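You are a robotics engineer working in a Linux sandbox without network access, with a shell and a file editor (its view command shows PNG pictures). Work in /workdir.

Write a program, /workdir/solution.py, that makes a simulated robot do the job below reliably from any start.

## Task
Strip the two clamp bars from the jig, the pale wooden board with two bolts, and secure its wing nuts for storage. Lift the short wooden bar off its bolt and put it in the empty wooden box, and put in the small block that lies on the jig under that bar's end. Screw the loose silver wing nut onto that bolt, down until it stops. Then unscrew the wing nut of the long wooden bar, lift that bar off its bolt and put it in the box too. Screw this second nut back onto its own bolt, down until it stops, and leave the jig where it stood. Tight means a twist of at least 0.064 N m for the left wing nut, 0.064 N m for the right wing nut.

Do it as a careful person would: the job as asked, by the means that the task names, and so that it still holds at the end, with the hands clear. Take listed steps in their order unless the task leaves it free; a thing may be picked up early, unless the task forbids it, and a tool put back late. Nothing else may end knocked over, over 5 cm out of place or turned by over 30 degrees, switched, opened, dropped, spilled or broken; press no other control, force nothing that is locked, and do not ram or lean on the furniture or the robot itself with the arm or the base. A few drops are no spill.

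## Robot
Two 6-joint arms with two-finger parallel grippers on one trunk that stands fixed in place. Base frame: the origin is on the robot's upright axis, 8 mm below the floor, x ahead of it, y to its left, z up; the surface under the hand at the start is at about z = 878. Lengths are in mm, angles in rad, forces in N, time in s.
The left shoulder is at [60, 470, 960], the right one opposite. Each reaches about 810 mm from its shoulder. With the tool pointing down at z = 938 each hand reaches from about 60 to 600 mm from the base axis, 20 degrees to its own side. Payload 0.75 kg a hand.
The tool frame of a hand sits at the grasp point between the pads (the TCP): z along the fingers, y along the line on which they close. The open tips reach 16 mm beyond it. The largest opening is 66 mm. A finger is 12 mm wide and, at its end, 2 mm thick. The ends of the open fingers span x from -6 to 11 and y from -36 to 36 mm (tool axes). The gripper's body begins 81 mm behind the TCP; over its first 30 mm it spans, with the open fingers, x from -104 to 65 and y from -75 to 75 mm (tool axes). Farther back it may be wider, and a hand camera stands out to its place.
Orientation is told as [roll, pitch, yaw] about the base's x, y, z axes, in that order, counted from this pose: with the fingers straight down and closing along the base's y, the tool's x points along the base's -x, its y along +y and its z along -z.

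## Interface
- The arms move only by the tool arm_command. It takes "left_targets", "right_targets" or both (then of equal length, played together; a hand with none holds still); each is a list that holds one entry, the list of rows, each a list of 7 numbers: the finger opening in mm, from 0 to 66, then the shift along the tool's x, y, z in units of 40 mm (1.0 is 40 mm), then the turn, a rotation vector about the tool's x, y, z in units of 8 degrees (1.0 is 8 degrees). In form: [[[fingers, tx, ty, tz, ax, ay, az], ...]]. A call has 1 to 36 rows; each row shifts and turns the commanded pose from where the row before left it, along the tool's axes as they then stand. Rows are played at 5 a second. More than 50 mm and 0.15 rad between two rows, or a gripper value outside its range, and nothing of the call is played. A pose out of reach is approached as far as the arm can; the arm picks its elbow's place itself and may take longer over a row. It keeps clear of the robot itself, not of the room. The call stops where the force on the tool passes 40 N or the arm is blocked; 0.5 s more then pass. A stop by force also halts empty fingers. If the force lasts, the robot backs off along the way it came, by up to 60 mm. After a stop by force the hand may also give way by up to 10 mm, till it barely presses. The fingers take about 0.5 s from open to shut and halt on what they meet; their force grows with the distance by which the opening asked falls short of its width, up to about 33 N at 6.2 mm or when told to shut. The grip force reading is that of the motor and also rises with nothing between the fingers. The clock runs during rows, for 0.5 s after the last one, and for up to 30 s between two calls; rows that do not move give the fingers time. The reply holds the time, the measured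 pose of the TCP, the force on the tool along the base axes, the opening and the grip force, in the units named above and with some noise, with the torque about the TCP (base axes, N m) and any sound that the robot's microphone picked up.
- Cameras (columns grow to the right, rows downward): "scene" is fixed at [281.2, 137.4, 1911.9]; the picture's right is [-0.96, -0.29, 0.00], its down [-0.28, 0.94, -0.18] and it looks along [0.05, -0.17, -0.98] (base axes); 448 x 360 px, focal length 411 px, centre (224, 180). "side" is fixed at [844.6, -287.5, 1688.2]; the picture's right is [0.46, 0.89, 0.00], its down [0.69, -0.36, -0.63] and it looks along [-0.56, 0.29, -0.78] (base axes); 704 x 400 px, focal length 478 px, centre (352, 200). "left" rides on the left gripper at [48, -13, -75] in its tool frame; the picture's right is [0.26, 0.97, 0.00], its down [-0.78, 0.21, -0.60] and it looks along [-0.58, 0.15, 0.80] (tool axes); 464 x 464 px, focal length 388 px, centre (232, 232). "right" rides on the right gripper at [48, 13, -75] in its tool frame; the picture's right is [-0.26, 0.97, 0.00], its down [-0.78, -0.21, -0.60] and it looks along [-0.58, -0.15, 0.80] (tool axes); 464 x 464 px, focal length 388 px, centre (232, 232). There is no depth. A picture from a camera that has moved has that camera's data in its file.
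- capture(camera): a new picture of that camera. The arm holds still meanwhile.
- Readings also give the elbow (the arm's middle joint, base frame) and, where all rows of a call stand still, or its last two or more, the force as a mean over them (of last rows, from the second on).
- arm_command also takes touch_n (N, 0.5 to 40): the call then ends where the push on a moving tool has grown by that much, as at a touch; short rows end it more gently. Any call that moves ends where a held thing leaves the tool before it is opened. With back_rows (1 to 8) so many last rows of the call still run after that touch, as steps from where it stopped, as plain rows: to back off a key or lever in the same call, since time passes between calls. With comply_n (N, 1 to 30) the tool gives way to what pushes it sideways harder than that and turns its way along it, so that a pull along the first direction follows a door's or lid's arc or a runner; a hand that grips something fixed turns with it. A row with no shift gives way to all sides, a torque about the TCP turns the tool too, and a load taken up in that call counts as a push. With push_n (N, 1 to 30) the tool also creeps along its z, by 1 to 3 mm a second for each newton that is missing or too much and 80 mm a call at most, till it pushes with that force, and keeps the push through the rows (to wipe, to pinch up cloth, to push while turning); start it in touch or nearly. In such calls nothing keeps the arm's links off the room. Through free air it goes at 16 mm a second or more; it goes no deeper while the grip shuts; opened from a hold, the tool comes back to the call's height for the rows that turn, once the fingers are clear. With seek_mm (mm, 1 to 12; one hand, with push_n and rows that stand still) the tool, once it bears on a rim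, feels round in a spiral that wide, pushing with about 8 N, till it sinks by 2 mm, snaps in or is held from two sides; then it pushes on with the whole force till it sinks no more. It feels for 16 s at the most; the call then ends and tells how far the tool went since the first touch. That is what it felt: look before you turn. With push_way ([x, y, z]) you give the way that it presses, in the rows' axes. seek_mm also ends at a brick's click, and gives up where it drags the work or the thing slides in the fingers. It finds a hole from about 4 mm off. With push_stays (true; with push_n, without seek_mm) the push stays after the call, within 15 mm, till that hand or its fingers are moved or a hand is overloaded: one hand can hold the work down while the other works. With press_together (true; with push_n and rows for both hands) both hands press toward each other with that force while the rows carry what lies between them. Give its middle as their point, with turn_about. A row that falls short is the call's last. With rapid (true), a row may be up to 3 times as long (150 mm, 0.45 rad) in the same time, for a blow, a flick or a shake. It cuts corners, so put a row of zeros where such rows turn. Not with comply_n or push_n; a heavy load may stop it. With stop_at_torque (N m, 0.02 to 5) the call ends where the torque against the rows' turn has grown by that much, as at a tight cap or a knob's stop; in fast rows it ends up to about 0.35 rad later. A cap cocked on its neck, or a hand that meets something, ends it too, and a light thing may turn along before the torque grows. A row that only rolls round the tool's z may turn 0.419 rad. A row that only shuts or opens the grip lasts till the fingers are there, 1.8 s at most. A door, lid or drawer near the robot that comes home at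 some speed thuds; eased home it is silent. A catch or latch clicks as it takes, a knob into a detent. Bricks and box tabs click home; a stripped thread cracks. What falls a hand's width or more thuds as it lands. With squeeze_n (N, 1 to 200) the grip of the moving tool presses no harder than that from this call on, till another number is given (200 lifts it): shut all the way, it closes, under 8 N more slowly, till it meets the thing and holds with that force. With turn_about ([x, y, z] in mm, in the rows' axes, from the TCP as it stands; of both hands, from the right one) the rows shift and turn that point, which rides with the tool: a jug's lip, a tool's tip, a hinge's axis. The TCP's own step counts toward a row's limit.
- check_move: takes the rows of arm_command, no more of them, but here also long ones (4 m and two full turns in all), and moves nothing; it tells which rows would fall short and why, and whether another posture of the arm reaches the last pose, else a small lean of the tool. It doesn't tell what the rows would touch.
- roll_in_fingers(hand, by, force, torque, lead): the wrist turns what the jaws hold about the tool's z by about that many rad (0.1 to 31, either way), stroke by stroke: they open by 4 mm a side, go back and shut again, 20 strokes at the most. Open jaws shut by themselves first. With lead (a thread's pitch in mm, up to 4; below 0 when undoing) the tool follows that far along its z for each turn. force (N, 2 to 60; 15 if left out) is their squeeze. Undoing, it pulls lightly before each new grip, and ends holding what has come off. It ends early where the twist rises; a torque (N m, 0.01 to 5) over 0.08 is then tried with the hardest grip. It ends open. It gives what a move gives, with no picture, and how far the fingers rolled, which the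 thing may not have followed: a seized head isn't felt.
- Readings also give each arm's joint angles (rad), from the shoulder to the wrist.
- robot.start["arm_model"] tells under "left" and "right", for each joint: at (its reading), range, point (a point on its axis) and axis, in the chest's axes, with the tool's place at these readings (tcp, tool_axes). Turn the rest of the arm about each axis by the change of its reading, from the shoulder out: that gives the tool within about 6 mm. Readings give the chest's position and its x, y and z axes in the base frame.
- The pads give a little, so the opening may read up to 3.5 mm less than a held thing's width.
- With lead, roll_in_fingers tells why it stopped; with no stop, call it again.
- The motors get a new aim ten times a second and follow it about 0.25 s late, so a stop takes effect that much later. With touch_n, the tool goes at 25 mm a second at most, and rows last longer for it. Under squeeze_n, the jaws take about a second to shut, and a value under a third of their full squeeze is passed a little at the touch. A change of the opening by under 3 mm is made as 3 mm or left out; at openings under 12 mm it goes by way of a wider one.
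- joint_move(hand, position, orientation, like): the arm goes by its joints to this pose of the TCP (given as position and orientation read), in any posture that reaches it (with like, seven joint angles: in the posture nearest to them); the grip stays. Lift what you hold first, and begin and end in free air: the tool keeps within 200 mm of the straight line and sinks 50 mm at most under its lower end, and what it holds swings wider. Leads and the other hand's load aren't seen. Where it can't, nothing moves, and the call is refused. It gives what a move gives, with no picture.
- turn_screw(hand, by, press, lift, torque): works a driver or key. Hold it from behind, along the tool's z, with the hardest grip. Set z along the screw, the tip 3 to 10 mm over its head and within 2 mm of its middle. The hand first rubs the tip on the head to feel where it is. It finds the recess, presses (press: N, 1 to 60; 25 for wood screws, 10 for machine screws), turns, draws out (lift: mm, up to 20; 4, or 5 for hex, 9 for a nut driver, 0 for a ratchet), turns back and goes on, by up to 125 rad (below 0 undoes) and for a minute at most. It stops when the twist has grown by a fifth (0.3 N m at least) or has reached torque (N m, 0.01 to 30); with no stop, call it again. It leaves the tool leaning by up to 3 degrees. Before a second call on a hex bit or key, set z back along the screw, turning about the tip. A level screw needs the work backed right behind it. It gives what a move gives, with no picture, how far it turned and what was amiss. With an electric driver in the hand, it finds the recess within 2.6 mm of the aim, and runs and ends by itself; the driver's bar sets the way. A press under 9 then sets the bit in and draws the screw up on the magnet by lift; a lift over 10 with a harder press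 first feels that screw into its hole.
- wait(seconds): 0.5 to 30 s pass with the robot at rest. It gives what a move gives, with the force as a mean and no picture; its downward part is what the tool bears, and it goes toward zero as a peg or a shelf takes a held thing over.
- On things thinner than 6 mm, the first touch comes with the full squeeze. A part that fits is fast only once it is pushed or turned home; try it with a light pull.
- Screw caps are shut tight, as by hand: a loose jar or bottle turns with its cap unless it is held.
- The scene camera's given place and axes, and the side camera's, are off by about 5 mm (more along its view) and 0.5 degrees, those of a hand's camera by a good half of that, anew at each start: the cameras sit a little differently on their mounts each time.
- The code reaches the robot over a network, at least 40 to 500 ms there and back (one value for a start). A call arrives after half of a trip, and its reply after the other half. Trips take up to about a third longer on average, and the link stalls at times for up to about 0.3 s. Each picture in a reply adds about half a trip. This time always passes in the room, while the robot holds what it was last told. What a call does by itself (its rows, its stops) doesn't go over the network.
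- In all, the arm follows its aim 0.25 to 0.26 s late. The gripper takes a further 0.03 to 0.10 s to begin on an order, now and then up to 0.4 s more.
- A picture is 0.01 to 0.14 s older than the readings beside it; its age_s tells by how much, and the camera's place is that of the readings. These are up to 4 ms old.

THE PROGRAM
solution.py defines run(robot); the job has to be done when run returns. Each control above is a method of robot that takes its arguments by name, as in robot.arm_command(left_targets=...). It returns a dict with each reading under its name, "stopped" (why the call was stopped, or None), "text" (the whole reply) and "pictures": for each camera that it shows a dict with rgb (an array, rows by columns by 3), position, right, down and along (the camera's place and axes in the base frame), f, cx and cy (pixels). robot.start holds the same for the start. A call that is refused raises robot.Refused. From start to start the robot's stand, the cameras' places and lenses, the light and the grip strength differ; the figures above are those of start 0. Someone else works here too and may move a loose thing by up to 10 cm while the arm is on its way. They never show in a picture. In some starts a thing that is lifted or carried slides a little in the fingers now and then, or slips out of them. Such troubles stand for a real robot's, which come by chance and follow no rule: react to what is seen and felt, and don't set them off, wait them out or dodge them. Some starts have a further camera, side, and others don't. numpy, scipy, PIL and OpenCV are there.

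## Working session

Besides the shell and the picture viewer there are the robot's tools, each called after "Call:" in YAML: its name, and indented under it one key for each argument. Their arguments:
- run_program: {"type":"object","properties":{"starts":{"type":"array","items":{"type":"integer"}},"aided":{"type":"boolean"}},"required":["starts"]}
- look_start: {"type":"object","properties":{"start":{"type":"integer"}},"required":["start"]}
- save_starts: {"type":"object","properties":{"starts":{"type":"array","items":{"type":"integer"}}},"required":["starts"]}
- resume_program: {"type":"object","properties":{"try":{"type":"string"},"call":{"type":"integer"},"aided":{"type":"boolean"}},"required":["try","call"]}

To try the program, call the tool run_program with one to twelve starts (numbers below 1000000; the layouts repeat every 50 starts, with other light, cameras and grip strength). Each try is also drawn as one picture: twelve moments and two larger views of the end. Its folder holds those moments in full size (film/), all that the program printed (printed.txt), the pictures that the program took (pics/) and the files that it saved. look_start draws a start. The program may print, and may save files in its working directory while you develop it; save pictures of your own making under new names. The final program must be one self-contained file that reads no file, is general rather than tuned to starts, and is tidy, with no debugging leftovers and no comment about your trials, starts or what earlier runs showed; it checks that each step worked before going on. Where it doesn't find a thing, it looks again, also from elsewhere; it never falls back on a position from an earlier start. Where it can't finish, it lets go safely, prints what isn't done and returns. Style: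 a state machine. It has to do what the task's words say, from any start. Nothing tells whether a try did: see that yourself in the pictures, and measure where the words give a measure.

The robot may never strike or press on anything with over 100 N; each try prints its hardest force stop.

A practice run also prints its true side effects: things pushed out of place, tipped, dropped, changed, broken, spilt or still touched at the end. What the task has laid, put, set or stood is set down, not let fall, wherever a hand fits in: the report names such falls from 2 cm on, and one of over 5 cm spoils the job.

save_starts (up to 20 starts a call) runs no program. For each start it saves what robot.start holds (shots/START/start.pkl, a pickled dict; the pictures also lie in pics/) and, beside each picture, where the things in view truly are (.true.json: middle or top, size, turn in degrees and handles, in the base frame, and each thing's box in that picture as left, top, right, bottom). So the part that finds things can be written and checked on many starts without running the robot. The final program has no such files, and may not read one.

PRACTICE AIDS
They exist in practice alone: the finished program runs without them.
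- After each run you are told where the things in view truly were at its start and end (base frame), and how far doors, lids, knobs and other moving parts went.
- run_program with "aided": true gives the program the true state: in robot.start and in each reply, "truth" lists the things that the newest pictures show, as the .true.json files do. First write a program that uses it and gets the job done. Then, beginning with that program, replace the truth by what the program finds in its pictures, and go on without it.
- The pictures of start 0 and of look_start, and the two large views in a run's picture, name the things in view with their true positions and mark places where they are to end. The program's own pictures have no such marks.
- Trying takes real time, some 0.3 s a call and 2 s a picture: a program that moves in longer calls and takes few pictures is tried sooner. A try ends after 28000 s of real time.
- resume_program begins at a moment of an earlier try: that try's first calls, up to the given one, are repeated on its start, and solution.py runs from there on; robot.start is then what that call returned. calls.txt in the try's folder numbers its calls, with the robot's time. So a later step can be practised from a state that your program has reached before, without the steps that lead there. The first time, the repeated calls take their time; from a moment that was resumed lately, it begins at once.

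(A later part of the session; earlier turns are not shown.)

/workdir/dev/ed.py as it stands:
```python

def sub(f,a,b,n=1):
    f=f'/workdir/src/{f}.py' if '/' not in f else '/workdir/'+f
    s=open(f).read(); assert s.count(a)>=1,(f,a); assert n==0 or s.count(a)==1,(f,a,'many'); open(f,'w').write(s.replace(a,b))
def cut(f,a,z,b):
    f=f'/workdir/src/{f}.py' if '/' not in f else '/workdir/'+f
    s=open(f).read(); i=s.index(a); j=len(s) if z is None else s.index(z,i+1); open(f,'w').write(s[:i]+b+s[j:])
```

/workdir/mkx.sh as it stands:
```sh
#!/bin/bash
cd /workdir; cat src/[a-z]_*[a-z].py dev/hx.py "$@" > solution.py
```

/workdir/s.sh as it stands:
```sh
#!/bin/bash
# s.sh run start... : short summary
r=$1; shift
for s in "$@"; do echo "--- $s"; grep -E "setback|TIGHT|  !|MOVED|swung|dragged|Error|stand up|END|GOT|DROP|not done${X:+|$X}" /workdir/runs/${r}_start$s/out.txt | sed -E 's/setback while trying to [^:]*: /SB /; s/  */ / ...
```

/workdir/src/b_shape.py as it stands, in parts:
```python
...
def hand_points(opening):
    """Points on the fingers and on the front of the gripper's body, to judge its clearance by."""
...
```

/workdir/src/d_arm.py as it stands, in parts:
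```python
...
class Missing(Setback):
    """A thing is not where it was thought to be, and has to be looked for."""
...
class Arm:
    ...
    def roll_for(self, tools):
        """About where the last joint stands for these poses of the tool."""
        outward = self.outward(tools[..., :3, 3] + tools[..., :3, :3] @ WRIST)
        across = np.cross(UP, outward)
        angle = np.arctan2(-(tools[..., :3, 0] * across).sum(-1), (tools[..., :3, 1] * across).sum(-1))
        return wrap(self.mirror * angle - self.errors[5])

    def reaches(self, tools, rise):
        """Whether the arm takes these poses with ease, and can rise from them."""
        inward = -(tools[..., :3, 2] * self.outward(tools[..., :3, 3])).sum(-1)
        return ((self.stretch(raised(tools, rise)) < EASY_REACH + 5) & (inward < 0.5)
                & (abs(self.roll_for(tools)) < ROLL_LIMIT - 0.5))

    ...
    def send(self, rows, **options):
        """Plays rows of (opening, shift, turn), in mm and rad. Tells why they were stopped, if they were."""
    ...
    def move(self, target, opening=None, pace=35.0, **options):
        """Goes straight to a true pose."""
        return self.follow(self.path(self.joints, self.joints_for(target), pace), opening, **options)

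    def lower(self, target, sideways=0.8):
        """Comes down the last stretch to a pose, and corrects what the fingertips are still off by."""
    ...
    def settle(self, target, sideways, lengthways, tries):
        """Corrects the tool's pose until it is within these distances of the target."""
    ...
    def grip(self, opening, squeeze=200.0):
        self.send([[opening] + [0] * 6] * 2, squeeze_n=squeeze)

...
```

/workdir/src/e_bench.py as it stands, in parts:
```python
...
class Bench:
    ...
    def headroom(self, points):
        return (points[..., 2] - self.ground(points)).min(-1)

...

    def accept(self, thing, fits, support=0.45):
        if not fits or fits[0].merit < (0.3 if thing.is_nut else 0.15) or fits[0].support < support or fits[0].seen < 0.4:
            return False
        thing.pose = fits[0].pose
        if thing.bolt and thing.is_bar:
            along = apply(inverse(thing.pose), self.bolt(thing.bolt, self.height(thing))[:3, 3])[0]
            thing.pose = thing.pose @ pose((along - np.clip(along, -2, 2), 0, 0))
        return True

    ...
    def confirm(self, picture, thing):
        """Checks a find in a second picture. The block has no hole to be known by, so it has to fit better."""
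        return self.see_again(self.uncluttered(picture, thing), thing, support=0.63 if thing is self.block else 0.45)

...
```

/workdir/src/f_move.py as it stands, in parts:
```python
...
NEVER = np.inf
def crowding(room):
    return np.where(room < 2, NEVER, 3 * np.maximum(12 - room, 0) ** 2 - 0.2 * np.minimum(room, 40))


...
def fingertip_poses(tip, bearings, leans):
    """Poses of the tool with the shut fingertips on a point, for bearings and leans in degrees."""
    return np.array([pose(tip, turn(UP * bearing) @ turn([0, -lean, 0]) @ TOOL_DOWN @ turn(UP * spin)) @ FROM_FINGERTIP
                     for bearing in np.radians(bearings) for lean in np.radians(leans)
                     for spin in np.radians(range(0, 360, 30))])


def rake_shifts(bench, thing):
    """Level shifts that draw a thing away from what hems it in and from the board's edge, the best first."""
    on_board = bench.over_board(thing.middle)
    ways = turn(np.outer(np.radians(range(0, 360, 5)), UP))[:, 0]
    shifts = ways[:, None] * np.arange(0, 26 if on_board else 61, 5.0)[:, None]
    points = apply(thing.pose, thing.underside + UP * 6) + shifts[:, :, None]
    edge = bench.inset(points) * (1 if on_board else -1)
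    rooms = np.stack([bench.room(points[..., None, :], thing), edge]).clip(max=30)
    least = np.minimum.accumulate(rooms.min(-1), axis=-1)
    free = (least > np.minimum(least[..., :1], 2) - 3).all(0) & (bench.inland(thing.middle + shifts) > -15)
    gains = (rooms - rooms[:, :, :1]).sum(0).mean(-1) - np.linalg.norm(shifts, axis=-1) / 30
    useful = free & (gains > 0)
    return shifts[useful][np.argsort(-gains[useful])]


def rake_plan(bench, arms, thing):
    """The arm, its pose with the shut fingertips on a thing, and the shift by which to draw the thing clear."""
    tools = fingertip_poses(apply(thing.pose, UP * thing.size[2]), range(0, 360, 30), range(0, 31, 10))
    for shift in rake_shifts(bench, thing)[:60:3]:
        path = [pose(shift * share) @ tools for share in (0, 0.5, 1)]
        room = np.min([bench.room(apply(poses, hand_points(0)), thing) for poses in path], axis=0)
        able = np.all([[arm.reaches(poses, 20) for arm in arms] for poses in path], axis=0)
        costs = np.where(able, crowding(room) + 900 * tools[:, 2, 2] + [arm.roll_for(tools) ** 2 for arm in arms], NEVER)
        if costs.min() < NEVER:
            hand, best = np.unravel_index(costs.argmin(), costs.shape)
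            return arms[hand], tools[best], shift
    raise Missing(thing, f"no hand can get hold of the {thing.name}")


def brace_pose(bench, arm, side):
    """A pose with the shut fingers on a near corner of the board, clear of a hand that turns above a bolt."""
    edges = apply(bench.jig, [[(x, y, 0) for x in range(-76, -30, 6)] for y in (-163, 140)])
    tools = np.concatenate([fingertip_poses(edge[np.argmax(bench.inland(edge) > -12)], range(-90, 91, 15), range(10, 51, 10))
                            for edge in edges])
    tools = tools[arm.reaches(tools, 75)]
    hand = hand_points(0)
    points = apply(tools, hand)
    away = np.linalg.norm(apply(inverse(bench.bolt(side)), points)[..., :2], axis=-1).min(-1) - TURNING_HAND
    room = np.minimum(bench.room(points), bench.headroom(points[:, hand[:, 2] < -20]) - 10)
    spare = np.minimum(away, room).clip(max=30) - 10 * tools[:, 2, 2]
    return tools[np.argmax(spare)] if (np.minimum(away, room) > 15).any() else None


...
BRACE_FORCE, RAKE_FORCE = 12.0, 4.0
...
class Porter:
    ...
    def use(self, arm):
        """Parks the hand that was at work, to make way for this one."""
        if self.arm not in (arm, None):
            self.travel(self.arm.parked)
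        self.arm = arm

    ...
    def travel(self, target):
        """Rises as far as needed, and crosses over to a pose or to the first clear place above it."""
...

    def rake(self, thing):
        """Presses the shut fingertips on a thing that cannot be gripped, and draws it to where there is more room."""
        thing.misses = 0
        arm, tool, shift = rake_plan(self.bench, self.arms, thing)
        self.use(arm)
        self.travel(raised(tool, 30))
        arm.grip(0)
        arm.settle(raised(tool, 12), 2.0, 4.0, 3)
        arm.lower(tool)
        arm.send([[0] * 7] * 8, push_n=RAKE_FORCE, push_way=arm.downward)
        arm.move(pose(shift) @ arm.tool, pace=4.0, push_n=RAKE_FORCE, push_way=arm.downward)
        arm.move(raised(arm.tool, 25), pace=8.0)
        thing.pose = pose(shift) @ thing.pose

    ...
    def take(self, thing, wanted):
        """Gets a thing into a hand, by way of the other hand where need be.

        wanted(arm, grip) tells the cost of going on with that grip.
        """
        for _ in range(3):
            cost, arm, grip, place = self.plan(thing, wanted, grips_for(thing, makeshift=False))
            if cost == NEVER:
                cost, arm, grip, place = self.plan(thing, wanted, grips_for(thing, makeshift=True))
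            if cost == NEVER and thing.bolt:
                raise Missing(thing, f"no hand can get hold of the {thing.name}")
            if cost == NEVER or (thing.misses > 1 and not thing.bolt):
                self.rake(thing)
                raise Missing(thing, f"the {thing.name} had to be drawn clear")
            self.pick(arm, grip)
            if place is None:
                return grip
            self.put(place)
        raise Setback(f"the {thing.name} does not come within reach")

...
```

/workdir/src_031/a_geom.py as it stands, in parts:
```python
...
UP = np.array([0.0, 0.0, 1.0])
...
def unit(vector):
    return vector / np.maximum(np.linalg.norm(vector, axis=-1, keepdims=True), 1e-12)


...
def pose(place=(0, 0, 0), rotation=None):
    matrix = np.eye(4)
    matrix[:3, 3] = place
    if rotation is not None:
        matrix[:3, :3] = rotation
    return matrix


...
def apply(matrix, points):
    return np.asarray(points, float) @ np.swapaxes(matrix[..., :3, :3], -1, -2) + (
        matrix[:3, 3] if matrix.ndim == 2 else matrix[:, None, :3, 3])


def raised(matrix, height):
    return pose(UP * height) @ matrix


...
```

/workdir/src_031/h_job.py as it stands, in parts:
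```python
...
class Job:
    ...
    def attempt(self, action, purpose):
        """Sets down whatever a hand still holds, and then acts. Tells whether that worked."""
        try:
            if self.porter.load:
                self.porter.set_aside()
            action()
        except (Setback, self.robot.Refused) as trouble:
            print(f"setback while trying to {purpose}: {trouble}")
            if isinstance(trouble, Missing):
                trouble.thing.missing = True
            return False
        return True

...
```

```bash
cd /workdir/dev && cat > p4.py <<'E'
from ed import *
cut('e_bench','    def accept(','        if thing.bolt and thing.is_bar','''    def accept(self, thing, fits, support=0.45):
        """Takes the first of these fits for the thing, if it is good enough."""
        fit = fits[0] if fits else None
        if not fit or fit.seen < 0.4 or fit.support < support or fit.merit < (0.27 * fit.seen if thing.is_nut else 0.15):
            return False
        thing.pose = fit.pose
''')
sub('e_bench','support=0.63 if','support=0.67 if')
cut('f_move','def rake_plan','def brace_pose','''def rake_plan(bench, arms, thing):
    """The arm, its first pose and the shift with which the shut fingertips move a thing clear.

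    They push a nut from behind, and rest on top of anything else.
    """
    tip = apply(thing.pose, UP * (4 if thing.is_nut else thing.size[2]))
    tools, hand = fingertip_poses(tip, range(0, 360, 45), range(0, 31, 15)), hand_points(0)
    for shift in rake_shifts(bench, thing)[::3]:
        run_up = 22 * unit(shift) * thing.is_nut
        path = np.array([pose(offset) @ tools for offset in np.linspace(-run_up, shift - run_up, 3)])
        points = np.hstack([apply(poses, hand) for poses in path])
        room = np.where(bench.headroom(points) > -5, bench.room(points, thing), 0)
        costs = np.array([np.where(arm.reaches(path, 20).all(0), crowding(room) + 900 * tools[:, 2, 2], NEVER)
                          + arm.roll_for(tools) ** 2 + 20 * abs(tools[:, :3, 0] @ unit(shift)) for arm in arms])
        if costs.min() < NEVER:
            number, best = np.unravel_index(costs.argmin(), costs.shape)
            return arms[number], path[0, best], shift
    raise Missing(thing, f"no hand can get hold of the {thing.name}")


''')
cut('f_move','    def rake(','        arm.move(raised(arm.tool, 25)','''    def rake(self, thing):
        """Slides a thing that cannot be gripped to where there is more room."""
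        thing.misses = 0
        arm, tool, shift = rake_plan(self.bench, self.arms, thing)
        self.use(arm)
        self.travel(raised(tool, 30))
        arm.grip(0)
        arm.settle(raised(tool, 15), 2.0, 4.0, 3)
        arm.lower(tool)
        press = {} if thing.is_nut else {"push_n": RAKE_FORCE, "push_way": arm.downward}
        arm.send([[0] * 7] * 8, **press)
        arm.move(pose(shift) @ arm.tool, pace=4.0, **press)
''')
sub('f_move','had to be drawn clear','had to be slid clear first')
sub('f_move','Level shifts that draw a thing','Level shifts that take a thing')
sub('h_job','except (Setback, self.robot.Refused) as trouble','except (Setback, self.robot.Refused, np.linalg.LinAlgError) as trouble')
E
python p4.py && cd .. && ./mkx.sh dev/dbg.py dev/n3.py && python -c "import solution"; grep -A1 -h "lying block  m" runs/03[234]_start*/out.txt | grep "again block" | grep -E " e-?[0-4],-?[0-4],-?[0-4] t5" | awk '{print $5}' | sort | tr '\n' ' '
```

```text
s0.78 s0.81 s0.83 s0.83 s0.84 s0.84 s0.85 s0.85 s0.85 s0.86 s0.86 s0.87 s0.87 s0.90 s0.93 s0.96 
```

Call:
run_program:
  starts: [27,1,4,306,308,313,319,321,324]
  aided: true

```text
start 27: the program ran to its end; ended at 926 s after 477 calls; force stops 0; side effects: none; picture: runs/035_start27/film.png
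truly, at the start (base frame, mm): short hold-down bar middle [344.0, 1.0, 898.0], turned -33.0 degrees; kit box top [376.0, -196.0, 869.0], turned -92.0 degrees; heel block middle [357.0, -25.0, 888.0], turned -62.0 degrees; small parts jig middle [363.0, 135.0, 899.0], turned -92.0 degrees; long hold-down bar middle [355.0, 103.0, 886.0], turned -38.0 degrees; left wing nut middle [356.0, 100.0, 915.0], turned -92.0 degrees; right wing nut middle [249.0, -92.0, 872.0], turned -92.0 degrees; kit box middle [376.0, -196.0, 894.0], turned -92.0 degrees; pine offcut middle [518.0, -270.0, 872.0], turned -127.0 degrees; pine offcut middle [523.0, -315.0, 872.0], turned -11.0 degrees; pine offcut middle [511.0, -358.0, 874.0], turned -135.0 degrees
truly, at the end (base frame, mm): short hold-down bar middle [382.0, -244.0, 875.0], turned -107.0 degrees; kit box top [376.0, -198.0, 869.0], turned -91.0 degrees; heel block middle [339.0, -130.0, 877.0], turned 178.0 degrees; small parts jig middle [363.0, 142.0, 899.0], turned -92.0 degrees; long hold-down bar middle [355.0, 109.0, 886.0], turned -38.0 degrees; right wing nut middle [323.0, -49.0, 872.0], turned 171.0 degrees; left wing nut middle [356.0, 107.0, 915.0], turned -92.0 degrees; kit box middle [376.0, -198.0, 894.0], turned -91.0 degrees; pine offcut middle [518.0, -270.0, 872.0], turned -127.0 degrees; pine offcut middle [511.0, -358.0, 874.0], turned -135.0 degrees; pine offcut middle [523.0, -315.0, 872.0], turned -11.0 degrees; sanding block middle [516.0, -540.0, 879.0], turned -84.0 degrees; table insert middle [682.0, -25.0, 859.0], turned -92.0 degrees

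start 1: the program ran to its end; ended at 652 s after 284 calls; force stops 0; side effects: wing nut tipped; picture: runs/035_start1/film.png
truly, at the start (base frame, mm): short hold-down bar middle [410.0, 109.0, 895.0], turned -25.0 degrees; kit box top [468.0, -83.0, 866.0], turned -84.0 degrees; heel block middle [427.0, 85.0, 884.0], turned -54.0 degrees; small parts jig middle [412.0, 243.0, 895.0], turned -84.0 degrees; long hold-down bar middle [408.0, 211.0, 883.0], turned -30.0 degrees; left wing nut middle [410.0, 208.0, 911.0], turned -84.0 degrees; right wing nut middle [329.0, 4.0, 869.0], turned -84.0 degrees; kit box middle [468.0, -83.0, 891.0], turned -84.0 degrees; pine offcut middle [619.0, -138.0, 868.0], turned -119.0 degrees; pine offcut middle [630.0, -182.0, 868.0], turned -3.0 degrees; pine offcut middle [625.0, -227.0, 868.0], turned -128.0 degrees
truly, at the end (base frame, mm): short hold-down bar middle [483.0, -121.0, 872.0], turned -98.0 degrees; kit box top [468.0, -82.0, 866.0], turned -84.0 degrees; heel block middle [495.0, -31.0, 873.0], turned -83.0 degrees; small parts jig middle [412.0, 243.0, 895.0], turned -84.0 degrees; long hold-down bar middle [407.0, 210.0, 883.0], turned -31.0 degrees; right wing nut middle [370.0, 160.0, 884.0], turned 16.0 degrees; left wing nut middle [409.0, 208.0, 911.0], turned -84.0 degrees; kit box middle [468.0, -82.0, 891.0], turned -84.0 degrees; table insert middle [749.0, 127.0, 856.0], turned -84.0 degrees; pine offcut middle [619.0, -138.0, 868.0], turned -119.0 degrees; pine offcut middle [630.0, -182.0, 868.0], turned -3.0 degrees; sanding block middle [652.0, -406.0, 876.0], turned -76.0 degrees; pine offcut middle [625.0, -227.0, 868.0], turned -128.0 degrees
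truly, parts that move: mitre lock knob turns from 0 (shut) to 120 (open) degrees: -0 at the start, -0 to -0 on the way, -0 at the end; mitre gauge head turns from 0 (shut) to 60 (open) degrees: -0 at the start, -0 to -0 on the way, -0 at the end

start 4: the program ran to its end; ended at 976 s after 538 calls; force stops 0; side effects: wing nut tipped; picture: runs/035_start4/film.png
truly, at the start (base frame, mm): short hold-down bar middle [392.0, 8.0, 912.0], turned -29.0 degrees; kit box top [439.0, -187.0, 883.0], turned -88.0 degrees; heel block middle [407.0, -18.0, 902.0], turned -57.0 degrees; small parts jig middle [402.0, 142.0, 913.0], turned -88.0 degrees; long hold-down bar middle [395.0, 110.0, 900.0], turned -34.0 degrees; left wing nut middle [397.0, 107.0, 929.0], turned -88.0 degrees; right wing nut middle [305.0, -92.0, 886.0], turned -88.0 degrees; kit box middle [439.0, -187.0, 908.0], turned -88.0 degrees; pine offcut middle [586.0, -251.0, 886.0], turned -123.0 degrees; pine offcut middle [594.0, -295.0, 886.0], turned -6.0 degrees
truly, at the end (base frame, mm): short hold-down bar middle [454.0, -230.0, 889.0], turned -105.0 degrees; kit box top [444.0, -185.0, 883.0], turned -90.0 degrees; heel block middle [410.0, -116.0, 891.0], turned -179.0 degrees; small parts jig middle [402.0, 147.0, 913.0], turned -88.0 degrees; long hold-down bar middle [397.0, 115.0, 900.0], turned -37.0 degrees; kit box middle [444.0, -185.0, 908.0], turned -90.0 degrees; pine offcut middle [586.0, -251.0, 886.0], turned -123.0 degrees; table insert middle [731.0, 6.0, 873.0], turned -88.0 degrees; pine offcut middle [594.0, -295.0, 886.0], turned -6.0 degrees; left wing nut middle [397.0, 112.0, 929.0], turned -88.0 degrees; pine offcut middle [587.0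, -341.0, 886.0], turned -131.0 degrees; right wing nut middle [301.0, 186.0, 886.0], turned 96.0 degrees; shortest gable log middle [831.0, 10.0, 886.0], turned -88.0 degrees; short gable log middle [865.0, 20.0, 886.0], turned -88.0 degrees; long gable log middle [911.0, 13.0, 886.0], turned -88.0 degrees; longest gable log middle [981.0, 16.0, 886.0], turned -88.0 degrees
truly, parts that move: mitre gauge head turns from 0 (shut) to 60 (open) degrees: -0 at the start, -0 to -0 on the way, -0 at the end; mitre lock knob turns from 0 (shut) to 120 (open) degrees: -0 at the start, -0 to -0 on the way, -0 at the end

start 306: the program ran to its end; ended at 2006 s after 1230 calls; force stops 0; side effects: none; picture: runs/035_start306/film.png
truly, at the start (base frame, mm): short hold-down bar middle [395.0, 3.0, 909.0], turned -27.0 degrees; kit box top [447.0, -190.0, 879.0], turned -86.0 degrees; heel block middle [411.0, -21.0, 898.0], turned -56.0 degrees; small parts jig middle [402.0, 138.0, 909.0], turned -86.0 degrees; long hold-down bar middle [396.0, 105.0, 896.0], turned -32.0 degrees; left wing nut middle [398.0, 103.0, 925.0], turned -86.0 degrees; right wing nut middle [310.0, -99.0, 883.0], turned -86.0 degrees; kit box middle [447.0, -190.0, 904.0], turned -86.0 degrees; pine offcut middle [596.0, -250.0, 882.0], turned -121.0 degrees
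truly, at the end (base frame, mm): short hold-down bar middle [460.0, -229.0, 886.0], turned -100.0 degrees; kit box top [447.0, -190.0, 879.0], turned -86.0 degrees; heel block middle [408.0, -120.0, 887.0], turned -175.0 degrees; small parts jig middle [401.0, 139.0, 909.0], turned -88.0 degrees; long hold-down bar middle [433.0, -161.0, 886.0], turned -109.0 degrees; kit box middle [447.0, -190.0, 904.0], turned -86.0 degrees; left wing nut middle [396.0, 104.0, 925.0], turned 31.0 degrees; pine offcut middle [597.0, -338.0, 884.0], turned -129.0 degrees; pine offcut middle [605.0, -294.0, 882.0], turned -5.0 degrees; pine offcut middle [596.0, -250.0, 882.0], turned -121.0 degrees; right wing nut middle [387.0, 5.0, 924.0], turned 166.0 degrees; sanding block middle [620.0, -519.0, 889.0], turned -78.0 degrees

start 308: the program ran to its end; ended at 1875 s after 1178 calls; force stops 0; side effects: none; picture: runs/035_start308/film.png
truly, at the start (base frame, mm): short hold-down bar middle [399.0, 19.0, 908.0], turned -35.0 degrees; kit box top [426.0, -179.0, 879.0], turned -94.0 degrees; heel block middle [411.0, -7.0, 898.0], turned -63.0 degrees; small parts jig middle [423.0, 152.0, 909.0], turned -94.0 degrees; long hold-down bar middle [413.0, 120.0, 896.0], turned -40.0 degrees; right wing nut middle [302.0, -71.0, 882.0], turned -94.0 degrees; left wing nut middle [415.0, 118.0, 925.0], turned -94.0 degrees; kit box middle [426.0, -179.0, 904.0], turned -94.0 degrees; pine offcut middle [567.0, -255.0, 885.0], turned 141.0 degrees; pine offcut middle [569.0, -303.0, 881.0], turned -12.0 degrees; pine offcut middle [557.0, -347.0, 881.0], turned -137.0 degrees
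truly, at the end (base frame, mm): short hold-down bar middle [432.0, -217.0, 885.0], turned -107.0 degrees; kit box top [426.0, -179.0, 879.0], turned -94.0 degrees; heel block middle [386.0, -102.0, 886.0], turned -4.0 degrees; small parts jig middle [429.0, 153.0, 909.0], turned -94.0 degrees; long hold-down bar middle [413.0, -152.0, 885.0], turned -112.0 degrees; kit box middle [426.0, -179.0, 904.0], turned -94.0 degrees; left wing nut middle [420.0, 119.0, 925.0], turned 58.0 degrees; pine offcut middle [557.0, -347.0, 881.0], turned -137.0 degrees; pine offcut middle [569.0, -303.0, 881.0], turned -12.0 degrees; pine offcut middle [567.0, -255.0, 885.0], turned 141.0 degrees; sanding block middle [555.0, -528.0, 889.0], turned -86.0 degrees; right wing nut middle [399.0, 22.0, 924.0], turned 142.0 degrees

start 313: the program ran to its end; ended at 568 s after 250 calls; force stops 0; side effects: none; picture: runs/035_start313/film.png
truly, at the start (base frame, mm): short hold-down bar middle [366.0, 29.0, 895.0], turned -34.0 degrees; kit box top [395.0, -169.0, 866.0], turned -93.0 degrees; heel block middle [379.0, 3.0, 884.0], turned -63.0 degrees; small parts jig middle [388.0, 162.0, 895.0], turned -93.0 degrees; long hold-down bar middle [379.0, 130.0, 883.0], turned -39.0 degrees; left wing nut middle [380.0, 128.0, 911.0], turned -93.0 degrees; right wing nut middle [270.0, -63.0, 869.0], turned -93.0 degrees; kit box middle [395.0, -169.0, 891.0], turned -93.0 degrees; pine offcut middle [536.0, -246.0, 868.0], turned -128.0 degrees; pine offcut middle [540.0, -291.0, 868.0], turned -12.0 degrees; pine offcut middle [529.0, -335.0, 868.0], turned -136.0 degrees
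truly, at the end (base frame, mm): short hold-down bar middle [403.0, -208.0, 872.0], turned 73.0 degrees; kit box top [395.0, -169.0, 866.0], turned -93.0 degrees; heel block middle [357.0, -95.0, 873.0], turned 178.0 degrees; small parts jig middle [400.0, 164.0, 895.0], turned -88.0 degrees; long hold-down bar middle [394.0, 131.0, 883.0], turned -34.0 degrees; kit box middle [395.0, -169.0, 891.0], turned -93.0 degrees; left wing nut middle [395.0, 129.0, 911.0], turned -88.0 degrees; pine offcut middle [529.0, -335.0, 868.0], turned -136.0 degrees; pine offcut middle [540.0, -291.0, 868.0], turned -12.0 degrees; pine offcut middle [536.0, -246.0, 868.0], turned -128.0 degrees; sanding block middle [529.0, -516.0, 876.0], turned -85.0 degrees; right wing nut middle [358.0, 3.0, 881.0], turned 42.0 degrees

start 319: the program ran to its end; ended at 988 s after 450 calls; force stops 0; side effects: wing nut tipped; picture: runs/035_start319/film.png
truly, at the start (base frame, mm): short hold-down bar middle [376.0, -14.0, 912.0], turned -31.0 degrees; kit box top [416.0, -209.0, 883.0], turned -90.0 degrees; heel block middle [390.0, -39.0, 901.0], turned -59.0 degrees; small parts jig middle [391.0, 120.0, 913.0], turned -90.0 degrees; long hold-down bar middle [383.0, 88.0, 900.0], turned -36.0 degrees; left wing nut middle [385.0, 86.0, 929.0], turned -90.0 degrees; right wing nut middle [286.0, -110.0, 886.0], turned -90.0 degrees; kit box middle [416.0, -209.0, 908.0], turned -90.0 degrees; pine offcut middle [558.0, -276.0, 888.0], turned -125.0 degrees; pine offcut middle [568.0, -323.0, 885.0], turned -8.0 degrees
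truly, at the end (base frame, mm): short hold-down bar middle [424.0, -249.0, 889.0], turned -103.0 degrees; kit box top [416.0, -209.0, 883.0], turned -89.0 degrees; heel block middle [374.0, -137.0, 890.0], turned -179.0 degrees; small parts jig middle [389.0, 121.0, 913.0], turned -90.0 degrees; long hold-down bar middle [381.0, 89.0, 900.0], turned -36.0 degrees; kit box middle [416.0, -209.0, 908.0], turned -89.0 degrees; left wing nut middle [383.0, 87.0, 929.0], turned -90.0 degrees; pine offcut middle [559.0, -368.0, 885.0], turned -133.0 degrees; pine offcut middle [568.0, -323.0, 885.0], turned -8.0 degrees; pine offcut middle [558.0, -276.0, 888.0], turned -125.0 degrees; sanding block middle [569.0, -548.0, 893.0], turned -82.0 degrees; right wing nut middle [328.0, -20.0, 900.0], turned -177.0 degrees

start 321: the program ran to its end; ended at 1774 s after 1138 calls; force stops 0; side effects: none; picture: runs/035_start321/film.png
truly, at the start (base frame, mm): short hold-down bar middle [371.0, 41.0, 903.0], turned -28.0 degrees; kit box top [421.0, -153.0, 874.0], turned -87.0 degrees; heel block middle [387.0, 16.0, 893.0], turned -57.0 degrees; small parts jig middle [380.0, 175.0, 904.0], turned -87.0 degrees; long hold-down bar middle [374.0, 143.0, 891.0], turned -33.0 degrees; left wing nut middle [376.0, 140.0, 920.0], turned -87.0 degrees; right wing nut middle [286.0, -60.0, 877.0], turned -87.0 degrees; kit box middle [421.0, -153.0, 899.0], turned -87.0 degrees; pine offcut middle [570.0, -212.0, 880.0], turned 148.0 degrees; pine offcut middle [577.0, -260.0, 876.0], turned -6.0 degrees; pine offcut middle [574.0, -301.0, 884.0], turned 140.0 degrees
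truly, at the end (base frame, mm): short hold-down bar middle [437.0, -192.0, 880.0], turned 75.0 degrees; kit box top [418.0, -153.0, 874.0], turned -87.0 degrees; heel block middle [379.0, -83.0, 881.0], turned 3.0 degrees; small parts jig middle [378.0, 175.0, 904.0], turned -89.0 degrees; long hold-down bar middle [412.0, -126.0, 880.0], turned -111.0 degrees; left wing nut middle [373.0, 140.0, 920.0], turned 65.0 degrees; kit box middle [418.0, -153.0, 899.0], turned -87.0 degrees; right wing nut middle [361.0, 42.0, 919.0], turned 143.0 degrees; pine offcut middle [574.0, -301.0, 884.0], turned 140.0 degrees; pine offcut middle [577.0, -260.0, 876.0], turned -6.0 degrees; pine offcut middle [570.0, -212.0, 880.0], turned 148.0 degrees; sanding block middle [589.0, -484.0, 884.0], turned -79.0 degrees

start 324: the program ran to its end; ended at 2157 s after 1227 calls; force stops 0; side effects: none; picture: runs/035_start324/film.png
truly, at the start (base frame, mm): short hold-down bar middle [399.0, 16.0, 904.0], turned -36.0 degrees; kit box top [422.0, -182.0, 875.0], turned -95.0 degrees; heel block middle [411.0, -10.0, 893.0], turned -64.0 degrees; small parts jig middle [426.0, 149.0, 904.0], turned -95.0 degrees; long hold-down bar middle [415.0, 117.0, 891.0], turned -41.0 degrees; right wing nut middle [301.0, -72.0, 878.0], turned -95.0 degrees; left wing nut middle [417.0, 115.0, 920.0], turned -95.0 degrees; kit box middle [422.0, -182.0, 900.0], turned -95.0 degrees; pine offcut middle [560.0, -263.0, 877.0], turned -130.0 degrees; pine offcut middle [559.0, -308.0, 883.0], turned -103.0 degrees; pine offcut middle [554.0, -350.0, 885.0], turned 132.0 degrees
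truly, at the end (base frame, mm): short hold-down bar middle [426.0, -227.0, 881.0], turned -110.0 degrees; kit box top [422.0, -180.0, 875.0], turned -95.0 degrees; heel block middle [391.0, -109.0, 882.0], turned -5.0 degrees; small parts jig middle [425.0, 145.0, 904.0], turned -96.0 degrees; long hold-down bar middle [409.0, -155.0, 881.0], turned -118.0 degrees; kit box middle [422.0, -180.0, 900.0], turned -95.0 degrees; left wing nut middle [415.0, 111.0, 920.0], turned 46.0 degrees; pine offcut middle [554.0, -350.0, 885.0], turned 132.0 degrees; pine offcut middle [559.0, -308.0, 883.0], turned -103.0 degrees; pine offcut middle [560.0, -263.0, 877.0], turned -130.0 degrees; sanding block middle [545.0, -533.0, 885.0], turned -87.0 degrees; right wing nut middle [391.0, 15.0, 919.0], turned 169.0 degrees
```

```bash
cd /workdir; X='RAKED|MAKESHIFT|free' N=60 ./s.sh 035 313 319; wc -l src/*.py
```

```text
--- 313
SB the right wing nut sits askew in the hand
free False 47 m0.040 s0.41 1.2 nut 53.4 T54 r129 t6 14,-16,0 y6 t5
SB the right wing nut is not where it should be on its bolt
6 SB the is not where it was
not done: screw the loose nut down
not done: unscrew the long bar's nut
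not done: put the long bar in the box
not done: screw the second nut back down
not done: leave the where it stood
END 250/568 12,2,0 y5 t5
--- 319
SB the right wing nut sits askew in the hand
free True 47 m0.062 s0.96 -0.4 48 m0.093 s0.86 -1.7 49 m0.022 s0.44 0.6 nut 59.6 T77 r182 t60 -2,2,0 y0 t5
SB the right wing nut sits askew in the hand
SB the right wing nut is no longer where it was
5 SB the right wing nut is nowhere to be seen
not done: screw the loose nut down
not done: unscrew the long bar's nut
not done: put the long bar in the box
not done: screw the second nut back down
not done: leave the where it stood
END 450/988 -2,1,0 y0 t5
    81 src/a_geom.py
   184 src/b_shape.py
   220 src/c_see.py
   335 src/d_arm.py
   308 src/e_bench.py
   468 src/f_move.py
   253 src/g_nuts.py
   179 src/h_job.py
  2028 total
```

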